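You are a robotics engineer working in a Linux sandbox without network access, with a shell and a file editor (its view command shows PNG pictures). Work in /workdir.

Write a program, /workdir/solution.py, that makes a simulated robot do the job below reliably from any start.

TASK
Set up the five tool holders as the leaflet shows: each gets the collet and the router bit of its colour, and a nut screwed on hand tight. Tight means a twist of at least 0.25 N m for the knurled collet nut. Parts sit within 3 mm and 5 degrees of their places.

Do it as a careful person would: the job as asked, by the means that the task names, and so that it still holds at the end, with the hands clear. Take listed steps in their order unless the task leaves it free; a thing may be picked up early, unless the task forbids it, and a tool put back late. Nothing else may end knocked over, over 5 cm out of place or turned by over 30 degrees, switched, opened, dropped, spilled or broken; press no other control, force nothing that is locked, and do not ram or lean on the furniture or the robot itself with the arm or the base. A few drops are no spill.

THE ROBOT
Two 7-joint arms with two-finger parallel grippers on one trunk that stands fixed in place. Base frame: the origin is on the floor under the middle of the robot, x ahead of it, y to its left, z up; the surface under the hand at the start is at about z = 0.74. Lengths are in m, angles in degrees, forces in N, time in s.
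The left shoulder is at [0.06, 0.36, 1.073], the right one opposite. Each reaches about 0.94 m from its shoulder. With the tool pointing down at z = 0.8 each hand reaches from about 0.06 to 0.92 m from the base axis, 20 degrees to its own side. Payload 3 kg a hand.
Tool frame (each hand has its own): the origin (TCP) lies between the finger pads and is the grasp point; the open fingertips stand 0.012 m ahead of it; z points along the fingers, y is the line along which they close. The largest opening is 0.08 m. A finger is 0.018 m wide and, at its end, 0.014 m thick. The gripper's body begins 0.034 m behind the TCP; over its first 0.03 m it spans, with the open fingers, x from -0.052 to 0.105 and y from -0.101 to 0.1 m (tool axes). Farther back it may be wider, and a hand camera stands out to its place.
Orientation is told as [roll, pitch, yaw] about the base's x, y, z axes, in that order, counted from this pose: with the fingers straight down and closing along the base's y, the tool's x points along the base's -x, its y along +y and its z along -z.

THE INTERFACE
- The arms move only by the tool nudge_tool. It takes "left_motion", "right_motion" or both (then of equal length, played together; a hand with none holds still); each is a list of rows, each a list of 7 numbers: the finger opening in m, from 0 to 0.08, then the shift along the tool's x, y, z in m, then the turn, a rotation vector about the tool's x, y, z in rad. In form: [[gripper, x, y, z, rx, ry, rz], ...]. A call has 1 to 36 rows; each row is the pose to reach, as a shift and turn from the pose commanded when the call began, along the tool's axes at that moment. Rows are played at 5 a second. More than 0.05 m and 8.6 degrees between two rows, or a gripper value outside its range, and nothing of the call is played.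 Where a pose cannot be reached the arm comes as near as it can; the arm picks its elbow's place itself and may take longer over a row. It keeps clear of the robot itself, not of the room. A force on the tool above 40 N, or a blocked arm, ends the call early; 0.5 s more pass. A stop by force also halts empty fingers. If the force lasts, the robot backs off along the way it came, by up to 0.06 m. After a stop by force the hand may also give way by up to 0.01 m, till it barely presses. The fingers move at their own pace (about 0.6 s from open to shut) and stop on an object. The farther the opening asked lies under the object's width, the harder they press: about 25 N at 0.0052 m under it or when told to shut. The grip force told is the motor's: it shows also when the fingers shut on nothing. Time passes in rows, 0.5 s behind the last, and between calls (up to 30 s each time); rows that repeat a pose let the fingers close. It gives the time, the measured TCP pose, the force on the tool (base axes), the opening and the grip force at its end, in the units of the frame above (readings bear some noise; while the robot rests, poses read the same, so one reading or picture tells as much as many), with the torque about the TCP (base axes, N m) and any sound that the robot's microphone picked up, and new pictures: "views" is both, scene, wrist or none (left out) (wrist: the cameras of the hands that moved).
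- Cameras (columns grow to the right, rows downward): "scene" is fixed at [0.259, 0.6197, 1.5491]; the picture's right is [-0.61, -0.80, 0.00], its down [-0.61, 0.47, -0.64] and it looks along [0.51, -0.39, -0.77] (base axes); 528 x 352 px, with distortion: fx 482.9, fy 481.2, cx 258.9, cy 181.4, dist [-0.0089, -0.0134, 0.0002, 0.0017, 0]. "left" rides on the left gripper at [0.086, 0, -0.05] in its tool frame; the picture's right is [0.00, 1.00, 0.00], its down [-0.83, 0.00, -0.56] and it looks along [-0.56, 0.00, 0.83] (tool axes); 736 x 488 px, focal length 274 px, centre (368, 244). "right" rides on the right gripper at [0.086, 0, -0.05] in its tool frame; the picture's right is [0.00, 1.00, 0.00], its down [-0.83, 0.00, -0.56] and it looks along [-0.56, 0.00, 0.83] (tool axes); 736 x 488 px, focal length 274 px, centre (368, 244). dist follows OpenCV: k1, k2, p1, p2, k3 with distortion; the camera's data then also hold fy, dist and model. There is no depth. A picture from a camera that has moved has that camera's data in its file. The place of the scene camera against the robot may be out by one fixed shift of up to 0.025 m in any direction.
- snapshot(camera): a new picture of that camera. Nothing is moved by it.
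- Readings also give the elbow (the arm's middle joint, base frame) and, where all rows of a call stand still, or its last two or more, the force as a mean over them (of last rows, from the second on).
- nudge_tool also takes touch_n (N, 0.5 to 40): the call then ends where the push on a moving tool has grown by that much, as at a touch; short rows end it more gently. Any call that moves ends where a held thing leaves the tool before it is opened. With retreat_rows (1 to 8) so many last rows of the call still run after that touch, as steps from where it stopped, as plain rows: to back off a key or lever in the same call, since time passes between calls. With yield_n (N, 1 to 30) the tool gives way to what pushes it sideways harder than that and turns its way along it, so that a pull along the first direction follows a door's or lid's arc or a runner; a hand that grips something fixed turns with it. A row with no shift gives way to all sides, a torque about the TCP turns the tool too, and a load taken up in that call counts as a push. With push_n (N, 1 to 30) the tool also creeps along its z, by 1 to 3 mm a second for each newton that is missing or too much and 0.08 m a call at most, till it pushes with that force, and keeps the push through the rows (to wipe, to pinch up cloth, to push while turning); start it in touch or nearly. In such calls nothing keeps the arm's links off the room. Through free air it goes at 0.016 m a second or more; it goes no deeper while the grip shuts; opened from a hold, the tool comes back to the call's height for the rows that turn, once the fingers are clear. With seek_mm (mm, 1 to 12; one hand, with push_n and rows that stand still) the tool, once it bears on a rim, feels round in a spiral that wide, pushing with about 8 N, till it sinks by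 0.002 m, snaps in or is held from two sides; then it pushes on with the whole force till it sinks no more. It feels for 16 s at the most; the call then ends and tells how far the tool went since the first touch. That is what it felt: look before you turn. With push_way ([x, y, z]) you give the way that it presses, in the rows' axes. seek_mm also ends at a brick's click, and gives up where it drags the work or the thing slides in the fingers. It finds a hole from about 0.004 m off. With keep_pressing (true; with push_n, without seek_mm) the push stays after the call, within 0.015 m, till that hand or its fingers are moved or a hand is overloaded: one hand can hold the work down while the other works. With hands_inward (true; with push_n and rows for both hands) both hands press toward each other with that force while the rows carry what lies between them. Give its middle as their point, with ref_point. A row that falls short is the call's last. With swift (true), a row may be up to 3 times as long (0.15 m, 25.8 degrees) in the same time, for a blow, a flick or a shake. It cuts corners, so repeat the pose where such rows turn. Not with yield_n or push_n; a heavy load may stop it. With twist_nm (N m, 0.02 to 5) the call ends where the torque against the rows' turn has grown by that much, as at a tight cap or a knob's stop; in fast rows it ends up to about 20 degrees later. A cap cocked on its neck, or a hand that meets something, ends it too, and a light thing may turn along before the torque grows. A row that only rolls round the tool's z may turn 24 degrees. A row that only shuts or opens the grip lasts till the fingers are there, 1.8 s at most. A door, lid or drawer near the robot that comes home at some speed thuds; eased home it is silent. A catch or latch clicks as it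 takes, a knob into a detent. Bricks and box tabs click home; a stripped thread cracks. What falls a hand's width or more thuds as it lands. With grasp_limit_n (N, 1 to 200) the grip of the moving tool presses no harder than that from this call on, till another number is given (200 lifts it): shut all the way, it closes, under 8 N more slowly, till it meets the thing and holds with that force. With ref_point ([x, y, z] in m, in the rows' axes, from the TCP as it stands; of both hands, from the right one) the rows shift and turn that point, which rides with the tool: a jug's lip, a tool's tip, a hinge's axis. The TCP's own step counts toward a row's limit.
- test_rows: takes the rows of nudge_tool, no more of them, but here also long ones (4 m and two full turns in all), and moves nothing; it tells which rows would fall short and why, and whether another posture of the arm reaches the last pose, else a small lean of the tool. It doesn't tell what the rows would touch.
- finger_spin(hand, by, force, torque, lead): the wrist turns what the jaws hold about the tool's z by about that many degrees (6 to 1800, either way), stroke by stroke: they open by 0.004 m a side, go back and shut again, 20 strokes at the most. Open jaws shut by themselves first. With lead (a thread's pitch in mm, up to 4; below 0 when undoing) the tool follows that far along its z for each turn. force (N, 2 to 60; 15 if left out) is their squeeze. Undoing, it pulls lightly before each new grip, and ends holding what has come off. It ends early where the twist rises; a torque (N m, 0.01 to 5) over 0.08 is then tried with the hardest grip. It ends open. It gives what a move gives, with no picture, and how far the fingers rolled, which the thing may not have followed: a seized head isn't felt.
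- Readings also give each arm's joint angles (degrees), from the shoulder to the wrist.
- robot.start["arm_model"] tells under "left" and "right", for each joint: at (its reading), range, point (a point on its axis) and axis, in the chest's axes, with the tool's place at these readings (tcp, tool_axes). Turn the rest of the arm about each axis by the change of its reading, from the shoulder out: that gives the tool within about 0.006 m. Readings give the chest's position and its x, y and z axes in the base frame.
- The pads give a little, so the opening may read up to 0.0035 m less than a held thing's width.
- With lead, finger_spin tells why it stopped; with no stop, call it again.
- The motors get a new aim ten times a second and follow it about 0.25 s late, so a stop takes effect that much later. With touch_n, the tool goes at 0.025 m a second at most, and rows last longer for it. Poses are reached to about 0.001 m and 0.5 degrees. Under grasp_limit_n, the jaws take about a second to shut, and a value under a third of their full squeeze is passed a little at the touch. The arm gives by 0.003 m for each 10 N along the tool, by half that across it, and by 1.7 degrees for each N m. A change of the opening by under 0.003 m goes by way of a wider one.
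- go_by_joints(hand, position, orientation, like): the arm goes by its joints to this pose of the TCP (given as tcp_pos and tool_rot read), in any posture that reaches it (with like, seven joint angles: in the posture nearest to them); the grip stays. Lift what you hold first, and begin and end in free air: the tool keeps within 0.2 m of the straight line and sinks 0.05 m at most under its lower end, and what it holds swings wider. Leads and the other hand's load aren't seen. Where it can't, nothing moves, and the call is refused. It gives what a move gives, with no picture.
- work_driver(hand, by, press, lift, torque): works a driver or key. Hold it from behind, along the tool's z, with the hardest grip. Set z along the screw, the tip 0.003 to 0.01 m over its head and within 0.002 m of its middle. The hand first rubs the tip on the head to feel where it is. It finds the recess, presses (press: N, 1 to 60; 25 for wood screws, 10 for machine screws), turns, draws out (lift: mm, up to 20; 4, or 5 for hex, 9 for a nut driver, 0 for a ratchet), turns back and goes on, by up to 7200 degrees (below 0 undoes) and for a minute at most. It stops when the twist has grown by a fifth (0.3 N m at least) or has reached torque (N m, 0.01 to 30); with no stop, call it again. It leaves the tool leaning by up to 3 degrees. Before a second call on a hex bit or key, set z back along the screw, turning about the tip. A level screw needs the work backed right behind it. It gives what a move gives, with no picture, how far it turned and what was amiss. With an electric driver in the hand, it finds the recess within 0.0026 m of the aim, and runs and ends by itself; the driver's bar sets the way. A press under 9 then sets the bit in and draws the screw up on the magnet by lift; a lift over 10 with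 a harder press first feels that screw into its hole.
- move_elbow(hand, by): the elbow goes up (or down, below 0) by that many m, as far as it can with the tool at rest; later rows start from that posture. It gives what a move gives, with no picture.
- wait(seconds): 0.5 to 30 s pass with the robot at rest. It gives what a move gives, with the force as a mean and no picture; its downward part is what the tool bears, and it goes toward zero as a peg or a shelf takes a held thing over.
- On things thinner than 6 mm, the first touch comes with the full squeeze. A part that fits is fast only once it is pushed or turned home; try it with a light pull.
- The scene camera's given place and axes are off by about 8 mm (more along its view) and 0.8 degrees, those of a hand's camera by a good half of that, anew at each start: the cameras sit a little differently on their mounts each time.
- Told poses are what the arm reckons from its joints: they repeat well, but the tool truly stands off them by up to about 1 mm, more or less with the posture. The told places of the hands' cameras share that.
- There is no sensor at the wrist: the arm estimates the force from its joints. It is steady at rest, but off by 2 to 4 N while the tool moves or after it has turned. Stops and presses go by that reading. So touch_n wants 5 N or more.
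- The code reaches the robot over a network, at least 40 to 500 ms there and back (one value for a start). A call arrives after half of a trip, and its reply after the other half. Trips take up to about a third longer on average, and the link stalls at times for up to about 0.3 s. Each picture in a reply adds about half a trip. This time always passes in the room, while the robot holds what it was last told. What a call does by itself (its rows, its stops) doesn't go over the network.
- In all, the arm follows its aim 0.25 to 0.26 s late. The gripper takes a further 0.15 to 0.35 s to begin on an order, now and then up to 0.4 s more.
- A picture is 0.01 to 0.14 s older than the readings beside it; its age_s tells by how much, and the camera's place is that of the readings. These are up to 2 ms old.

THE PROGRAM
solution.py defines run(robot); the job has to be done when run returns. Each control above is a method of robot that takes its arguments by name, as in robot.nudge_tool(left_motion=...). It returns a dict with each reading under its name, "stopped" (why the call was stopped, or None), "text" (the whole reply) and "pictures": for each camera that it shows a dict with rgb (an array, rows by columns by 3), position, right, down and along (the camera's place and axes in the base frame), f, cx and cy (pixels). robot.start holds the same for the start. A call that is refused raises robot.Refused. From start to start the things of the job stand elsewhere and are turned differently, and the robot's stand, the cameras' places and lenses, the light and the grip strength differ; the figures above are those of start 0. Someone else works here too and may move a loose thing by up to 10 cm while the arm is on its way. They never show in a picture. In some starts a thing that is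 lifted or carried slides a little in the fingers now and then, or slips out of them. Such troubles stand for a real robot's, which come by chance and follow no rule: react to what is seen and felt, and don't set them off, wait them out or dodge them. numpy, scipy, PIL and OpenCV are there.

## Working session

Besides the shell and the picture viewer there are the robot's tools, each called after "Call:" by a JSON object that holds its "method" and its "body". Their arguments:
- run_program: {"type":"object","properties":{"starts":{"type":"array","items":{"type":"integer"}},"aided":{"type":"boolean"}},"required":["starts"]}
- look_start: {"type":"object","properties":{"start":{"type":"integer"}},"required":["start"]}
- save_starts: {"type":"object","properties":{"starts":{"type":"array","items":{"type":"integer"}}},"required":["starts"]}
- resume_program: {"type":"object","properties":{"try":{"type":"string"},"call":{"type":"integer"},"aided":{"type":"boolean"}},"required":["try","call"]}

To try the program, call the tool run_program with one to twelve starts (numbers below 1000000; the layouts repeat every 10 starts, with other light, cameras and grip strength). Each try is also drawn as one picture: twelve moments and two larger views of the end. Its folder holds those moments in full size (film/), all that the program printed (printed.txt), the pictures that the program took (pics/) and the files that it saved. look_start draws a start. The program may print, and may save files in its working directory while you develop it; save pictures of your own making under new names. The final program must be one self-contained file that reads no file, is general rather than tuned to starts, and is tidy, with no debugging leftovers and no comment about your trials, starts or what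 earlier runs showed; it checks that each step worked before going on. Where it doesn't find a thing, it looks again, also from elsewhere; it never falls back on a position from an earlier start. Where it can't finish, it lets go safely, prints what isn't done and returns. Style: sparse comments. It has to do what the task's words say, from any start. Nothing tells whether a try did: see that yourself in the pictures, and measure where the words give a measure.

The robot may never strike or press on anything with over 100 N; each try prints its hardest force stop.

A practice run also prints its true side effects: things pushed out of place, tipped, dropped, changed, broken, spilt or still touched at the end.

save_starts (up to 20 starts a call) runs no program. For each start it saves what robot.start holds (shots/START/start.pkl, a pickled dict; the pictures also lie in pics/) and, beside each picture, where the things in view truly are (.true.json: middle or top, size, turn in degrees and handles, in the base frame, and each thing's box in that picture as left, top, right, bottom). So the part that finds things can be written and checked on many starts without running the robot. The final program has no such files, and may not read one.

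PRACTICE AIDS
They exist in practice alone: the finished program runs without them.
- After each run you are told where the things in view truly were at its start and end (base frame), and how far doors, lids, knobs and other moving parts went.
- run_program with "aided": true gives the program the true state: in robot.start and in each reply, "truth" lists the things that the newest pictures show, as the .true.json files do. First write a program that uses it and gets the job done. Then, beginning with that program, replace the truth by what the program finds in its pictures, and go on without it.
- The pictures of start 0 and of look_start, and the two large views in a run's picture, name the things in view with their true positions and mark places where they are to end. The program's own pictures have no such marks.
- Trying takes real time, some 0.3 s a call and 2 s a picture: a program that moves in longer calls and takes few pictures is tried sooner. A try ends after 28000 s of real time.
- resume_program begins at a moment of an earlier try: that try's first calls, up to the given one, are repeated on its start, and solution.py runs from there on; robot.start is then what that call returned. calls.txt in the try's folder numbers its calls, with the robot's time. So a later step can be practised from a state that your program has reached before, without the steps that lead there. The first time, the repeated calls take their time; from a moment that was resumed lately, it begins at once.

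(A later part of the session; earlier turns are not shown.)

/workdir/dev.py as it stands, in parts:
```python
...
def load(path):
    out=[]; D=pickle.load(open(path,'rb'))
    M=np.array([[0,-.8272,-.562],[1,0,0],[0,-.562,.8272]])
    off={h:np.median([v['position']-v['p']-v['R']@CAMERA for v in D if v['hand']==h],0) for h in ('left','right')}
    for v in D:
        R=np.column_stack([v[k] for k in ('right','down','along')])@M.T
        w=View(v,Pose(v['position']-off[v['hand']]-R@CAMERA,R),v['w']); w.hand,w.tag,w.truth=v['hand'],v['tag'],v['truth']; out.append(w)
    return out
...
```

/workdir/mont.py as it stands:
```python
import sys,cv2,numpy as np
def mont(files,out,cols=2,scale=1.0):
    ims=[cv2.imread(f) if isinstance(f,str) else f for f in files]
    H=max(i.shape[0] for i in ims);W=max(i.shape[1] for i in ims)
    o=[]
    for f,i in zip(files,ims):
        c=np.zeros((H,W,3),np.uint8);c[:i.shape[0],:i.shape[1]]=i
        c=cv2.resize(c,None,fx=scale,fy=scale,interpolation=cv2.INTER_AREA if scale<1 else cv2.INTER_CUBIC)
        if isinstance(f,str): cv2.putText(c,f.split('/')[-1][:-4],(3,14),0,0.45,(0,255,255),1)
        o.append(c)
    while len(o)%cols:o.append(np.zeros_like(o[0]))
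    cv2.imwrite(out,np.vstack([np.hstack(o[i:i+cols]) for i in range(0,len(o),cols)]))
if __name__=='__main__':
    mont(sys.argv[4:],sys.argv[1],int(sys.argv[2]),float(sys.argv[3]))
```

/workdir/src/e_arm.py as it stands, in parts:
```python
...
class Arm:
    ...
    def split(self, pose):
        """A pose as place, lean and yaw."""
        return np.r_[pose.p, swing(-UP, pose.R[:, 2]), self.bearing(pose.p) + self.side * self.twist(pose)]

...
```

```bash
cd /workdir; cat src/f_plan.py src/g_job.py
```

```text
# Choosing how to move a part

Grasp = namedtuple('Grasp', 'cost pose opening')
Stance = namedtuple('Stance', 'cost pose')
Move = namedtuple('Move', 'cost arm grasp pick place goal')
NO_STANCE = Stance(np.inf, None)
GRIP_HEIGHTS = {'collet': {0.016: 0, 0.003: 1}, 'bit': {0.024: 0, 0.036: 0.7}, 'nut': {0.015: 0, 0.005: 0, -0.008: 1}}
RELEASE_GAPS = {'collet': 0.009, 'bit': 0.02, 'nut': 0.011}


@lru_cache(None)
def grasps_for(kind, colour):
    """Poses of the hand in a part's frame, the plainest first."""
    part, poses, grasps = Part(kind, colour, np.zeros(3)), [], []
    pitches = [a for a in range(-175, 181, 5) if a % 10 == 0 or abs(a) < 60]
    for (height, cost), pitch, aside in product(GRIP_HEIGHTS[kind].items(), pitches, (0, .003, .006, .0085, .011)):
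        if not aside or 20 <= abs(pitch) <= 160 and (kind == 'bit' or aside < 0.007):
            pose = Pose(height * UP + aside * np.sign(pitch) * X, about(Y, pitch) @ hand_frame())
            poses.append((cost + abs(pitch) / 60 + 150 * aside, pose, 2 * part.radius))
    if kind != 'bit':
        poses += [(4, Pose(-0.003 * about(X, a)[:, 2], about(X, a)), part.top - part.bottom) for a in (90, -90)]
    for (cost, pose, width), (room, extra) in product(poses, ((0.02, 0), (0.01, 0.8))):
        points, gaps = hand_cloud(round(width + room, 3))
        if (part.distance(pose.p + points @ pose.R.T) > gaps).all():
            grasps.append(Grasp(cost + extra, pose, round(width + room, 3)))
    return sorted(grasps, key=lambda grasp: grasp.cost)


class Planner:
    """Finds an arm and a grasp that take a part from one pose to another among some solids."""

    def __init__(self, arms, solids, limit=np.inf):
        self.arms, self.solids, self.limit, self.stances, self.refused = arms, solids, limit, {}, []

    def is_refused(self, arm, pose):
        return any(arm is other and np.linalg.norm(pose.p - bad.p) < 0.025 and abs(pose.R - bad.R).max() < 0.08
                   for other, bad in self.refused)

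    def stance(self, arm, grasp, part, placing):
        """The best turn of a grasp about the part's axis."""
        key = arm.name, id(grasp), placing, *part.centre, *part.axis
        known = self.stances.get(key)
        if not known or known.pose and self.is_refused(arm, known.pose):
            known = self.stances[key] = self.find_stance(arm, grasp, part, placing)
        return known

    def release_gap(self, grasp, seat):
        """How far short of its seat the hand has to let go of a part."""
        points, gaps = hand_cloud(grasp.opening)
        points = seat.centre + grasp.pose.p + points @ grasp.pose.R.T
        stack = [s for s in self.solids if s.holder is seat.holder]
        return next((gap for gap in np.linspace(0.001, RELEASE_GAPS[seat.kind], 6)
                     if (distance_to(stack, points + gap * UP) > gaps).all()), None)

    def find_stance(self, arm, grasp, part, placing):
        seating = placing and part.holder
        gap = self.release_gap(grasp, part) if seating else 0.002 * placing
        if gap is None:
            return NO_STANCE
        frames = basis(part.axis) @ SPINS
        poses = Pose(part.centre + gap * UP + frames @ grasp.pose.p, frames @ grasp.pose.R)
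        corners, gaps = hand_cloud(grasp.opening, 1.0)
        costs = arm.effort(poses) + 50 * gap + 3 * abs(poses.R[:, 2, 1])
        costs[(poses.p[:, 2:] + poses.R[:, 2] @ corners.T - gaps).min(1) < TABLE] = np.inf
        solids = [s for s in self.solids if s is not part and not (seating and s.holder is part.holder)]
        points, gaps = hand_cloud(grasp.opening)
        gaps, best = np.r_[gaps, [BODY_GAP] * len(WRIST)], NO_STANCE
        for i in np.argsort(costs):
            pose = Pose(poses.p[i], poses.R[i])
            if costs[i] >= min(best.cost - 0.1, self.limit - grasp.cost):
                break
            if self.is_refused(arm, pose):
                continue
            cloud, slack = np.vstack([pose.p + points @ pose.R.T, arm.wrist(pose)]), 3
            for k, solid in enumerate(solids):
                slack = min(slack, (distance_to([solid], cloud, 0.012) / gaps).min())
                if slack < 1:
                    solids.insert(0, solids.pop(k))
                    break
            else:
                best = min(best, Stance(costs[i] + 0.4 * (3 - slack), pose), key=lambda stance: stance.cost)
        return best

    def cheapest_move(self, start, goal):
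        best, limit = None, self.limit
        for grasp, arm in product(grasps_for(start.kind, start.colour), self.arms):
            if grasp.cost >= limit - 0.2:
                break
            if grasp.cost + self.stance(arm, grasp, *((goal, True) if goal.holder else (start, False))).cost < limit:
                pick, place = self.stance(arm, grasp, start, False), self.stance(arm, grasp, goal, True)
                if grasp.cost + pick.cost + place.cost < limit:
                    limit = grasp.cost + pick.cost + place.cost
                    best = Move(limit, arm, grasp, pick.pose, place.pose, goal)
        return best

    def move(self, start, goal):
        """The cheapest move that the robot confirms it can reach, or None."""
        while move := self.cheapest_move(start, goal):
            short = [(move.arm, pose) for pose in (move.pick, move.place) if not move.arm.reaches(pose)]
            if not short:
                return move
            self.refused += short

    def free_spots(self, part, holder, mat):
        """Roomy places on the table that are near the part, its holder and both arms."""
        grid = np.mgrid[0.5:0.9:0.015, -0.6:0.7:0.015, :1].reshape(3, -1).T + (TABLE + 0.015) * UP
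        room = np.minimum(distance_to(self.solids, grid, 0.085), -mat.distance(grid))
        cost = (np.linalg.norm(grid - part.centre, axis=1) + np.linalg.norm(grid - holder.centre, axis=1)
                + np.max([np.linalg.norm(grid - arm.shoulder, axis=1) for arm in self.arms], 0) - 12 * room)
        cost[room < 0.05] = np.inf
        for _ in range(4):
            spot = grid[cost.argmin()]
            if cost.min() < np.inf:
                yield spot
            cost[np.linalg.norm(grid - spot, axis=1) < 0.09] = np.inf

    def relay(self, part, seat, mat, onward):
        """A move to a place on the table from which the onward planner does better, or None."""
        tilts = {'collet': (0, 82, 108, 180), 'bit': (88,), 'nut': (0, 90, 100, 180)}[part.kind]
        fallbacks = []
        for tilt, spot in product(tilts, list(self.free_spots(part, seat.holder, mat))):
            for heading in (180, 150, 210, 0) if tilt % 180 else (0,):
                rest = part.posed(spot, about(UP, heading) @ X).resting(tilt)
                rest.centre[:2] = spot[:2]
                differs = np.linalg.norm(rest.centre - part.centre) > 0.04 or angle(rest.axis, part.axis) > 45
                if differs and self.cheapest_move(part, rest):
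                    fallbacks.append(rest)
                    if onward.move(rest, seat) and (move := self.move(part, rest)):
                        return move
        return next(filter(None, (self.move(part, rest) for rest in fallbacks)), None)


# The job

# x, y towards the arm's own side, yaw, outward lean
SURVEY = [(.60, .55, 0, 0), (.62, .30, 0, -15), (.60, .05, 0, 0), (.70, .10, 60, 0), (.72, .45, 85, 0),
          (.70, .15, -80, 0), (.75, .58, -90, 0), (.82, .55, -165, 20), (.82, .30, -180, 20), (.80, .08, -180, 20)]
ENTERED = {'collet': 0.016, 'bit': 0.024, 'nut': 0.01}
FINGER_EDGE = np.array([-0.009, 0, 0.012])
TWIST = 0.45


class Job:
    def __init__(self, robot):
        self.arms, self.world, self.rounds = [Arm(robot, 'left'), Arm(robot, 'right')], None, 0

    def solids(self, but=None):
        return self.world.solids(but) if self.world else []

    def use(self, arm):
        """Only one arm is over the work at a time."""
        for other in self.arms:
            if other is not arm and np.linalg.norm(other.pose.p - other.home.p) > 0.01:
                other.park(self.solids())
        return arm

    def nearest_arm(self, point):
        return self.use(min(self.arms, key=lambda arm: np.linalg.norm(arm.shoulder - point)))

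    def sweep(self, arm):
        """Views from above the whole table; each round looks from other places."""
        dx, dy, _ = 0.04 * (self.rounds > 0) * CIRCLE[7 * self.rounds % 24]
        views = []
        self.use(arm).grip = OPEN
        for x, y, yaw, lean in SURVEY:
            pose = Pose(np.array([x + dx / 2, y * arm.side + dy, TABLE + 0.26]),
                        hand_frame(yaw * arm.side, -np.radians(lean) * Y))
            arm.move(arm.lifted(pose, hand_cloud(OPEN)[0], self.solids()))
            views.append(arm.look())
        self.use(None)
        return views

    def first_survey(self):
        views = {arm: [] for arm in self.arms}
        for self.rounds in range(3):
            for arm in self.arms:
                views[arm] += self.sweep(arm)
                arm.mount, arm.white, _ = calibrate(views[arm])
                for view in views[arm]:
                    view.place(arm.mount)
                    view.white = arm.white
            with suppress(Trouble):
                self.world = World(sum(views.values(), []))
                return
        raise Trouble('the holders were not found')

    def survey(self):
        self.use(None)
        self.rounds += 1
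        views = [view for arm in self.arms for view in self.sweep(arm)]
        self.world.update(views, Votes(views))

    def examine(self, part):
        """Close views from all round tell just how a part lies."""
        point, views = part.at(part.head), []
        arm = self.nearest_arm(point)
        arm.grip = OPEN
        for twist in (80, 0, -90, -175):
            R = hand_frame(arm.bearing(point) + twist * arm.side)
            arm.travel(Pose(point + 0.09 * UP - 0.02 * R[:, 0], R), self.solids())
            views.append(arm.look())
        self.world.refit(part, views)

    def confirm(self, arm, part):
        """Whether a part is where it is thought to be; in doubt, the hand looks again from elsewhere."""
        before = copy(part)
        if self.world.shows(part, [arm.look()]):
            return True
        self.examine(part)
        return part.is_like(before)

    def pick(self, part, move):
        """Takes hold of a part after a last look at it; tells its pose in the hand."""
        arm, before = self.use(move.arm), part.at(part.head)
        arm.grip = OPEN
        arm.travel(shifted(move.pick, -0.06 * move.pick.R[:, 2]), self.solids())
        if not self.confirm(arm, part):
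            return None
        pose = shifted(move.pick, part.at(part.head) - before)
        self.use(arm).grip = move.grasp.opening
        arm.travel(pose, self.solids())
        if arm.feel(pose):
            if arm.pose.p[2] > pose.p[2] + 0.004:
                raise Trouble(f'the hand met something on its way to the {part}')
            arm.move(shifted(arm.pose, 0.001 * UP))
        in_hand = part.posed((part.centre - arm.pose.p) @ arm.pose.R * [1, 0, 1], part.axis @ move.pick.R)
        arm.set_grip(0)
        if not 0.3 * move.grasp.opening < arm.width < move.grasp.opening - 0.005:
            raise Trouble(f'the {part} was missed')
        arm.held_width = arm.width
        self.world.parts.remove(part)
        return in_hand

    def carry(self, move, in_hand):
        """Brings a part above its goal, beside the rack rather than along its top; tells the hand's final pose."""
        arm, goal, solids = move.arm, move.goal, self.solids()
        pose = Pose(goal.centre - move.place.R @ in_hand.centre, move.place.R)
        rings = in_hand.points()
        load = np.vstack([rings[:-24] + w * (rings[24:] - rings[:-24]) for w in np.linspace(0, 1, 6)])
        rack, vias = self.world.rack[0], []
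        start, end = (np.array([arm.pose.p, pose.p]) - rack.centre) @ rack.R
        lane = 0.09 if start[0] > 0.03 else -0.09
        if goal.holder:
            entry = np.clip(start[1], -rack.half[1] - 0.02, rack.half[1] + 0.02)
            vias = [rack.centre + rack.R @ (lane, y, 0) for y in (entry, end[1])][int(abs(start[0]) > 0.09):]
        arm.travel(pose, solids, load, vias)
        return pose

    def put(self, move, pose):
        arm, part = move.arm, move.goal
        gap = max(0, move.place.p[2] - pose.p[2]) - 0.003
        arm.feel(shifted(pose, gap * UP))
        if part.holder and arm.pose.p[2] - pose.p[2] > ENTERED[part.kind]:
            arm.stay(2, push_n=10, seek_mm=8, push_way=(-arm.pose.R[2]).tolist())
            if arm.pose.p[2] - pose.p[2] > ENTERED[part.kind]:
                raise Trouble(f'the {part} did not go in')
        arm.set_grip(move.grasp.opening)
        self.world.parts.append(part)
        arm.travel(shifted(pose, -0.07 * pose.R[:, 2]), self.solids())
        arm.set_grip(OPEN)
        self.confirm(arm, part)

    def transfer(self, part, move):
        if in_hand := self.pick(part, move):
            self.put(move, self.carry(move, in_hand))

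    def run_down(self, arm, nut, strokes):
        """The bit bars a grip from above, so the shut fingertips roll the nut down its thread from the side."""
        R = hand_frame(0, -np.radians(20) * Y)

        def at(gap, along):
            return Pose(np.r_[nut.centre[:2], RIM + 0.006] + (-nut.radius - gap, along, 0) - R @ FINGER_EDGE, R)

        arm.travel(at(0.03, 0), self.solids())
        arm.set_grip(0)
        for _ in range(strokes):
            arm.move(at(0.006, arm.pose.p[1] - nut.centre[1]), at(0.006, -0.02), at(0.001, -0.02))
            stroke = [arm.pose] * 3 + arm.between(arm.pose, shifted(arm.pose, 0.046 * Y), 0.005)
            if arm.play(stroke, push_n=8, push_way=(X @ arm.pose.R).tolist(), touch_n=20):
                break
        arm.move(shifted(arm.pose, -0.02 * X))

    def tighten(self, arm, nut):
        """Turns the nut in a pinch from the side until it bears the twist; tells whether it does."""
        middle, lean = np.r_[nut.centre[:2], RIM + 0.011], hand_frame(0, -np.radians(50) * Y)

        def turned(pose, by):
            return Pose(middle + about(UP, by) @ (pose.p - middle), about(UP, by) @ pose.R)

        def twist():
            arm.stay(3)
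            return (arm.torque + cross(arm.pose.p - middle, arm.force))[2]

        pinch = turned(Pose(middle - 0.008 * X, lean), 5)
        clear, twists = shifted(pinch, -0.04 * pinch.R[:, 2]), [0, 0]
        arm.set_grip(0.062)
        arm.travel(clear, self.solids())
        arm.move(clear)
        if not arm.feel(pinch):
            while len(twists) < 9 and min(twists[-2:]) < TWIST:
                arm.move(pinch)
                arm.set_grip(0)
                if abs(arm.width - 2 * nut.radius) > 0.004:
                    break
                arm.play([turned(arm.pose, -a) for a in range(2, 11, 2)], touch_n=20)
                held = twist()
                arm.set_grip(0.062)
                twists.append(held - twist())
        arm.set_grip(0.062)
        arm.move(clear)
        return min(twists[-2:]) >= TWIST

    def screw(self, nut):
        arm = self.nearest_arm(nut.centre)
        for strokes in (16, 4, 8):
            self.run_down(arm, nut, strokes)
            if self.tighten(arm, nut):
                return

    def recover(self):
        for arm in self.arms:
            arm.set_grip(min(OPEN, max(arm.grip, arm.width + 0.01)))
        self.survey()

    def fit(self, kind, holder):
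        for attempt in range(4):
            if self.world.fitted(kind, holder):
                return
            loose = [p for p in self.world.parts
                     if p.kind == kind and not p.holder and p.colour in ('black', holder.colour)]
            try:
                if not loose:
                    raise Trouble(f'no {kind} was found for the {holder}')
                part = min(loose, key=lambda p: p.centre[1])
                if part.tilt() > 1 or abs(part.resting(0).centre - part.centre).max() > 0.005:
                    self.examine(part)
                planner, seat = Planner(self.arms, self.solids(part)), seat_of(part.kind, holder)
                move = planner.move(part, seat) or planner.relay(part, seat, self.world.mat, planner)
                if not move:
                    self.world.parts.remove(part)
                    continue
                self.transfer(part, move)
            except Trouble:
                self.recover()

    def run(self):
        self.first_survey()
        for kind in ('collet', 'bit', 'nut'):
            for holder in self.world.holders:
                self.fit(kind, holder)


def run(robot):
    Job(robot).run()
```

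```bash
cd /workdir; cat t20.py; cat x2.py; cat dev.py; cat nutlog.py
```

```text
from dev import *
from scipy.optimize import linear_sum_assignment
F=Fake(); arms=[Arm(F,'left'),Arm(F,'right')]
for s in sys.argv[1:]:
    W=pickle.load(open(f'w/w{s}.pkl','rb')); print('==',s); t=time.time()
    for h in W.holders: h.holder=h
    nuts=[p for p in W.parts if p.kind=='nut']
    def later(but=None): return [x for x in W.solids(but) if x.kind not in('collet','bit')]+[seat_of(k,h) for k in('collet','bit') for h in W.holders]
    P=Planner(arms,later(),2.5)
    C=np.array([[getattr(P.cheapest_move(n,seat_of('nut',h)),'cost',9) for h in W.holders] for n in nuts]); I,J=linear_sum_assignment(C)
    print(C[I,J].round(1),round(time.time()-t))
    for i,j in zip(I,J):
        if C[i,j]==9:
            t=time.time(); p=nuts[i]; m=Planner(arms,W.solids(p)).relay(p,seat_of('nut',W.holders[j]),W.mat,Planner(arms,later(p),2.5))
            print('early',brief(p),m and brief(m),round(time.time()-t))
            if m: p.centre,p.axis=m.goal.centre,m.goal.axis
    for kind in ('collet','bit','nut'):
        for j,h in enumerate(W.holders):
            loose=[p for p in W.parts if p.kind==kind and not p.holder and p.colour in ('black',h.colour)]
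            if not loose: continue
            p=loose[0] if kind!='nut' or j not in J else nuts[I[list(J).index(j)]]
            for i in range(4):
                t=time.time(); P=Planner(arms,W.solids(p)); seat=seat_of(kind,h)
                m=P.move(p,seat) or P.relay(p,seat,W.mat,P)
                if not m: print(brief(p),'FAIL',round(time.time()-t,1)); W.parts.remove(p); break
                if m.cost>2 or i or not m.goal.holder: print(brief(p),brief(m),round(time.time()-t,1))
                p.centre,p.axis,p.holder=m.goal.centre,m.goal.axis,m.goal.holder
                if p.holder: break
def main(job):
    restore(job,'/workdir/runs/019_start2/state.pkl')
    arm=job.arms[1]
    def ang():
        arm.look(); t=min((t for t in STATE['truth'] if t['name'].endswith('nut')),key=lambda t:np.linalg.norm(t['centre'][:2]-h.centre[:2])); return 1228-t['yaw']
    n,lean,d,z=0,46,.008,.844
    h=job.world.holders[n]
    c=np.r_[h.centre[:2],z]
    turned=lambda pose,by: Pose(c+about(UP,by)@(pose.p-c),about(UP,by)@pose.R)
    T=lambda:round(float((arm.torque+cross(arm.pose.p-c,arm.force))[2]),2)
    P=Pose(c-d*X,hand_frame(0,-np.radians(lean)*Y))
    arm.set_grip(.06)
    arm.travel(shifted(P,-.04*P.R[:,2]),job.solids())
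    arm.move(shifted(P,-.04*P.R[:,2])); 
    arm.feel(P)
    def stroke(a,span,level,step=.5):
        arm.move(turned(P,a)); arm.move(turned(P,a)); arm.set_grip(0); w=arm.width; y=arm.split(arm.pose)[6]; t0=T()
        s=arm.play([turned(arm.pose,b) for b in np.linspace(0,span,int(abs(span)/step)+1)[1:]],twist_nm=level)
        y-=arm.split(arm.pose)[6]; t=T(); w2=arm.width; arm.set_grip(.06); note('RES',a,span,level,'STOP' if s else '-','turned',round(y,1),w,w2,'T',t0,t,T(),'ang',A:=ang()); return A
    if arm.feel(turned(P,15)) or arm.feel(turned(P,32)): note('RES touch')
    A=stroke(20,12,3,2)
    for level in (.1,.15,.2,.25,.3,.35,.4,.5,.6,.7,.8):
        A=stroke(min(32,25-(A-1278)),-10,level)
    for ph in (10,15,20):
      for level in (.15,.25,.35,.45):
        A=stroke(25-(A-1278)-ph,-5,level)
    arm.move(P); arm.move(shifted(P,-.04*P.R[:,2]))
    job.use(None)
import glob,pickle,time,sys
for f in sorted(glob.glob('/workdir/src/[a-z]_*.py')): exec(compile(open(f).read(),f,'exec'))
from mont import mont
np.set_printoptions(precision=4, suppress=True, linewidth=160)
def load(path):
    out=[]; D=pickle.load(open(path,'rb'))
    M=np.array([[0,-.8272,-.562],[1,0,0],[0,-.562,.8272]])
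    off={h:np.median([v['position']-v['p']-v['R']@CAMERA for v in D if v['hand']==h],0) for h in ('left','right')}
    for v in D:
        R=np.column_stack([v[k] for k in ('right','down','along')])@M.T
        w=View(v,Pose(v['position']-off[v['hand']]-R@CAMERA,R),v['w']); w.hand,w.tag,w.truth=v['hand'],v['tag'],v['truth']; out.append(w)
    return out
def loadcal(s):
    V=load(f'runs/016_start{s}/log.pkl'); C=pickle.load(open('cal.pkl','rb'))
    for v in V: v.place(C[s,v.hand,'s1'][0]); v.white=C[s,v.hand,'s1'][1]
    return V
STARTS=(20,21,22,23,25,28,29)
DEBUG=print
FREE=3
def overlay(v,solids):
    im=cv2.resize(v.rgb[...,::-1],None,fx=2,fy=2,interpolation=cv2.INTER_CUBIC)
    P=lambda p:np.clip((v.project(p)+.5)*2-.5,-5000,5000).round().astype(np.int32)
    for s in solids:
        if isinstance(s,Box):
            c=s.surface(); c[:,2]=np.maximum(c[:,2],TABLE); u=P(c)
            for i in range(8):
                for b in (1,2,4):
                    if not i&b and ((c[[i,i|b]]-v.origin)@v.axes[:,2]>.02).all(): cv2.line(im,u[i],u[i|b],(255,255,0),1)
        else:
            pts=s.points();e=np.cumsum([0]+[24*len(r) for _,r in s.sections])
            if ((pts-v.origin)@v.axes[:,2]>.02).all():
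                for a,b in zip(e,e[1:]): cv2.polylines(im,[cv2.convexHull(P(pts[a:b]))],True,(255,0,255),1)
                cv2.polylines(im,[P(pts[-24:])],True,(255,255,255),1)
    return im
def truths(V):
    T={}
    for v in V:
        for t in v.truth: T[t['name'],tuple(t['centre'])]=t
    return list(T.values())
def show(part,point,views,solids,N=190):
    ims=[]
    for v in views:
        P=Patch(v,point,part,solids,.0006); n=2*P.half+1
        u,w=np.meshgrid(*[np.arange(n)-P.half]*2); px=v.project(P.origin+np.dstack([u/P.f,w/P.f,np.ones_like(u)])@P.axes.T)
        im=cv2.resize(np.uint8(np.clip(v.colours(px)*100,0,255))[...,::-1],(N,N),interpolation=cv2.INTER_CUBIC)
        own=cv2.resize(np.uint8(np.dstack([P.own*255,P.own*255,P.own*255+~P.open*80])),(N,N))
        for m in P.draw(part,part.points()):
            cs,_=cv2.findContours(cv2.resize(m,(N,N)),cv2.RETR_LIST,cv2.CHAIN_APPROX_NONE); cv2.drawContours(own,cs,-1,(255,0,255),1)
        ims+=[im,own]
    return ims
def compare(parts,T,verbose=True,tol=.003):
    T=[t for t in T if t['name'].endswith(('collet','nut','bit'))]; got=[];E={}
    for b in parts:
        c=[t for t in T if t['name'].endswith(b.kind)]
        if not c: continue
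        t=min(c,key=lambda t:np.linalg.norm(t['centre']-b.centre)); e=(b.centre-t['centre'])
        if np.linalg.norm(e)<.06: got.append(t)
        if np.linalg.norm(e)<tol and abs(b.tilt()-t['tilt'])<4: E.setdefault(b.kind,[]).append(e*1e3)
        else: print('  off',b,b.centre.round(3),round(b.tilt()),'true',t['centre'],t['tilt'],(e*1e3).round(1))
    for t in T:
        if t not in got and t['centre'][2]>.7 and verbose: print('  missed',t['name'],t['centre'],t['tilt'])
    if verbose: print('  ',{k:(len(e),abs(np.array(e)[:,:2]).max().round(1).item()) for k,e in E.items()})
def blocks(W,V):
    for t in truths(V):
        if 'block' in t['name']:
            b=min(W.others,key=lambda b:np.linalg.norm(b.centre-t['centre']))
            print('    ',t['name'][:6],((b.centre-t['centre'])[:2]*1e3).round(),(b.half*[2e3,2e3,1e3]).round(),((np.degrees(np.arctan2(b.R[1,0],b.R[0,0]))-t['yaw']+45)%90-45).round(1),end='')
    print()
class Fake:
    start=pickle.load(open('/workdir/shots/3/start.pkl','rb')); Refused=KeyError; n=0
    def test_rows(s,**k): s.n+=1; return {'text':''}
def brief(a):
    if isinstance(a,Part): return f'<{a} {a.centre.round(3)} t{a.tilt():.0f} h{np.degrees(np.arctan2(a.axis[1],a.axis[0])):.0f}>'
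    if isinstance(a,Move):
        f=lambda p:f'(t{angle(p.R[:,2],-UP):.0f} y{a.arm.split(p)[6]:.0f})'
        g=a.grasp.pose
        return f'{a.cost:.1f} {a.arm.name[0]} g{(g.p*1e3)[::2]} b{np.degrees(np.arctan2(-g.R[0,2],-g.R[2,2])):.0f} o{a.grasp.opening} {f(a.pick)} {f(a.place)} '+('' if a.goal.holder else brief(a.goal))
def loadstate(run):
    d=pickle.load(open(f'runs/{run}/state.pkl','rb')); V=[]
    for v in d['views']:
        w=View(v,Pose(v['p'],v['R']),v['w']); w.hand,w.truth,w.call=v['hand'],v['truth'],v['call']; w.place(d['cal'][w.hand][0]); w.white=d['cal'][w.hand][1]; V.append(w)
    w=World.__new__(World)
    def mk(x):
        c={'Part':Part}.get(x.pop('cls','Box'),Box); o=c.__new__(c); vars(o).update(x); return o
    for k,v in d['world'].items(): setattr(w,k,[mk(x) for x in v] if k in('holders','rack','others','parts') else mk(v) if k=='mat' else v)
    for p in w.parts: p.holder=next((h for h in w.holders if h.colour==p.holder),None)
    for h in w.holders: h.holder=h
    return V,w
import sys,re
prev=None;tot=0;last=''
for l in open(f'runs/{sys.argv[1]}/log.txt'):
    if l.startswith(('HOLDER','> screw')): print('\n'+l.strip()); prev=None; tot=0
    elif 'push_n' in l: last=re.search(r'F (\[.*?\])',l).group(1).replace(' ','')+('STOP' if 'stopped' in l else '')
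    elif 'TORQUE' in l: print('\n',l.strip(),end=' ')
    elif 'NUT' in l:
        y=float(l.split()[1])
        if prev is not None: d=(prev-y+90)%360-90; tot+=d; print(f'{d:.0f}/{tot:.0f}{last}',end=' ')
        prev=y;last=''
```

View /workdir/start0/pics/000_scene.png

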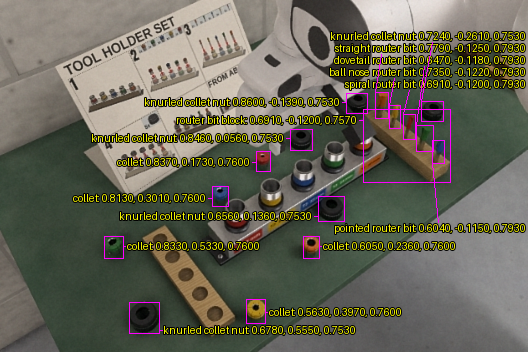

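```bash
cd /workdir; nproc; free -g | head -2; grep -h "short\|reach" runs/02[0-7]*/log.txt | grep -v "^    test" | cut -c1-330 | head -5; echo; grep -h "^    test" runs/019_start2/log.txt | cut -c1-300 | sort | uniq -c | sort -rn | head -3; OPENBLAS_NUM_THREADS=1 python - <<'E'
import pickle,numpy as np,glob
np.set_printoptions(precision=1,suppress=True)
for f in sorted(glob.glob('runs/016_start*/log.pkl')):
    D=pickle.load(open(f,'rb'))
    out=[]
    for v in D:
        if v['tag'].startswith('held'):
            T=[t for t in v['truth'] if t['name'].endswith(('collet','nut','bit'))]
            t=min(T,key=lambda t:np.linalg.norm(t['centre']-v['p']))
            out.append(f"{t['name'].split()[-1][0]}{(t['centre']-v['p'])@v['R']*1e3}t{t['tilt']:.0f}")
    print(f[9:16],' '.join(out))
E
```

```text
2
               total        used        free      shared  buff/cache   available
Mem:               3           0           3           0           0           3
    336 l {'touch_n': 20} [0.7125, 0.274, 0.8494] [0.4, -50.0, 1.8] w 0.0496 F [-2.6, 0.7, 0.8] T [0.01, -0.03, 0.35] left hand out of reach, approached as far as the arm can: row 3 (row 3: joint 6 at its end
    343 l {'touch_n': 20} [0.7124, 0.274, 0.8501] [-0.1, -49.8, 1.0] w 0.0493 F [-1.1, 1.3, -2.9] T [-0.1, 0.13, 0.34] left hand out of reach, approached as far as the arm can: row 4 (row 4: joint 6 at its end
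    350 l {'touch_n': 20} [0.713, 0.2742, 0.8512] [0.0, -49.3, -0.7] w 0.0485 F [-3.5, 2.5, 0.8] T [-0.41, 0.03, 0.11] left hand out of reach, approached as far as the arm can: row 5 (row 5: joint 6 at its end
    357 l {'touch_n': 20} [0.7129, 0.2739, 0.8514] [0.3, -49.6, 0.7] w 0.0482 F [-3.9, 3.7, -0.3] T [-0.15, -0.01, 0.5] left hand out of reach, approached as far as the arm can: row 4 (row 4: joint 6 at its end
    364 l {'touch_n': 20} [0.7132, 0.2742, 0.8514] [0.4, -49.8, 0.4] w 0.0482 F [-3.8, 1.6, -2.1] T [0.02, -0.01, 0.39] left hand out of reach, approached as far as the arm can: row 4 (row 4: joint 6 at its end

      2     test l left hand would fall short: row 6, 7 (row 6: the arm would meet the other arm; short by 0.09 m and 4.0 degrees; another posture of the arm reaches the last pose)
      1     test l left hand would fall short: row 6, 7 (row 6: the arm would meet the other arm; short by 0.09 m and 8.0 degrees; another posture of the arm reaches the last pose)
      1     test l left hand would fall short: row 6, 7 (row 6: the arm would meet the other arm; short by 0.09 m and 6.0 degrees; another posture of the arm reaches the last pose)
start20 b[-0.1  0.3 27. ]t13 c[ 0.4 -0.1 16.9]t18 b[-0.4 -1.  25.5]t14 b[ 1.2  0.  26.6]t3 b[ 0.4 -0.1 26.9]t19 c[ 1.5  0.9 23.5]t1
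start21 b[-1.5  0.1 25.9]t7 c[ 1.9  0.3 17.2]t1 b[-0.3  0.9 26.7]t18 b[-0.3  0.8 26.6]t14 c[-0.1 -0.6 16.7]t7 b[ 0.  -0.3 26.4]t0 b[ 1.1  0.5 26.9]t12 n[-0.7  0.1 18. ]t2
start22 b[-0.2  0.2 26.5]t1 c[ 0.6  0.7 17.2]t16 c[ 0.2  0.7 16.8]t17 b[-0.3 -1.2 26.6]t21 b[ 0.3 -0.  27.5]t20 n[ 0.2  0.1 14. ]t4 n[ 2.3 -0.7 13.4]t21 n[ 3.5 -4.2 14.8]t20 n[ 1.7 -0.1 15.9]t12
start23 b[ 0.3  0.5 29.2]t10 b[-0.6  0.5 27.5]t3 b[ 0.7  0.2 27.5]t20 b[ 1.6  0.3 27.5]t4 n[ 0.1  1.6 12.8]t2 n[-0.   0.2 13.1]t1
start25 c[ 1.1  0.8 17.9]t21 b[-0.2 -0.7 26.7]t12 b[ 0.3  0.8 28. ]t10 b[-0.3 -1.  26.8]t20 b[ 0.4  1.1 27.5]t14 b[ 22.8  32.  178.5]t88 n[ 0.5  0.3 13.6]t2
start28 b[ 0.2  0.5 26.3]t1 c[-0.3  0.4 16.6]t4 b[ 0.2  0.8 26.2]t8 b[ 1.5  0.7 26.9]t20 c[ 0.1  0.2 16.6]t9
start29 b[ 0.7 -0.  27.2]t20 b[-0.5 -0.9 27.3]t6 c[-0.  -1.1 16.7]t18 b[-0.8 -0.3 27.2]t12 b[-0.1 -0.6 27.6]t2 n[ 0.4 -0.4 14.9]t20 n[ 1.1 -0.5 15. ]t16
```

```bash
cd /workdir; ls w; OPENBLAS_NUM_THREADS=1 timeout 500 python t20.py 20 21 23 28 29 2>&1 | cut -c1-200
```

```text
w20_1.pkl
w20_2.pkl
w21_1.pkl
w21_2.pkl
w22_1.pkl
w22_2.pkl
w23_1.pkl
w23_2.pkl
w25_1.pkl
w25_2.pkl
w28_1.pkl
w28_2.pkl
w29_1.pkl
w29_2.pkl
Traceback (most recent call last):
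  File "/workdir/t20.py", line 5, in <module>
    W=pickle.load(open(f'w/w{s}.pkl','rb')); print('==',s); t=time.time()
                  ~~~~^^^^^^^^^^^^^^^^^^^^
FileNotFoundError: [Errno 2] No such file or directory: 'w/w20.pkl'
```

```bash
cd /workdir; OPENBLAS_NUM_THREADS=1 timeout 550 python t20.py 20_1 21_1 23_1 28_1 29_1 2>&1 | cut -c1-200; grep -h "short\|reach" runs/02[0-7]*/log.txt | grep -v "^    test" | head -1 | cut -c100-; grep -n "slid\|slip" -r runs/*/printed.txt | head
```

```text
== 20_1
[9.  1.1 0.5 0.5 1.2] 22
early <black nut [0.846 0.056 0.753] t0 h0> 1.9 l g[ 0. 15.] b25 o0.07 (t25 y-195) (t25 y-15) <black nut [0.605 0.045 0.753] t0 h0> 1
== 21_1
[2.3 9.  0.5 0.5 0.5] 20
early <black nut [ 0.868 -0.042  0.753] t0 h0> 2.1 r g[ 0. 15.] b-30 o0.07 (t30 y40) (t30 y40) <black nut [0.605 0.075 0.753] t0 h0> 1
<black nut [0.868 0.161 0.753] t0 h0> 2.3 l g[ 0. 15.] b-15 o0.07 (t15 y-50) (t15 y-35)  7.8
== 23_1
[9.  0.5 9.  0.5 0.5] 17
early <black nut [0.887 0.291 0.753] t0 h0> 1.7 l g[ 0. 15.] b20 o0.07 (t20 y-170) (t20 y35) <black nut [ 0.665 -0.06   0.753] t0 h0> 5
early <black nut [0.876 0.142 0.753] t0 h0> 3.0 l g[ 0. 15.] b20 o0.07 (t20 y-185) (t20 y-180) <black nut [0.875 0.21  0.753] t0 h0> 6
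<yellow bit [ 0.752 -0.178  0.793] t0 h0> 2.4 l g[ 0. 36.] b-30 o0.034 (t30 y-40) (t30 y-10)  2.0
<black nut [0.875 0.21  0.753] t0 h0> 2.6 l g[ 0. 15.] b15 o0.07 (t15 y-160) (t15 y-30)  6.5
== 28_1
[9.  9.  1.3 0.5 0.5] 23
early <black nut [0.869 0.129 0.753] t0 h0> 1.4 l g[ 0. 15.] b-20 o0.07 (t20 y-40) (t20 y-20) <black nut [0.605 0.15  0.753] t0 h0> 1
early <black nut [0.858 0.013 0.753] t0 h0> 3.0 l g[ 0. 15.] b30 o0.07 (t30 y-200) (t30 y-125) <black nut [ 0.605 -0.105  0.753] t0 h0> 8
== 29_1
[9.  1.9 0.5 0.5 0.5] 18
early <black nut [0.869 0.035 0.753] t0 h0> 3.1 l g[-3. 15.] b-30 o0.07 (t30 y-45) (t30 y-0) <black nut [0.605 0.375 0.753] t0 h0> 1
0.01, -0.03, 0.35] left hand out of reach, approached as far as the arm can: row 3 (row 3: joint 6 at its end
```

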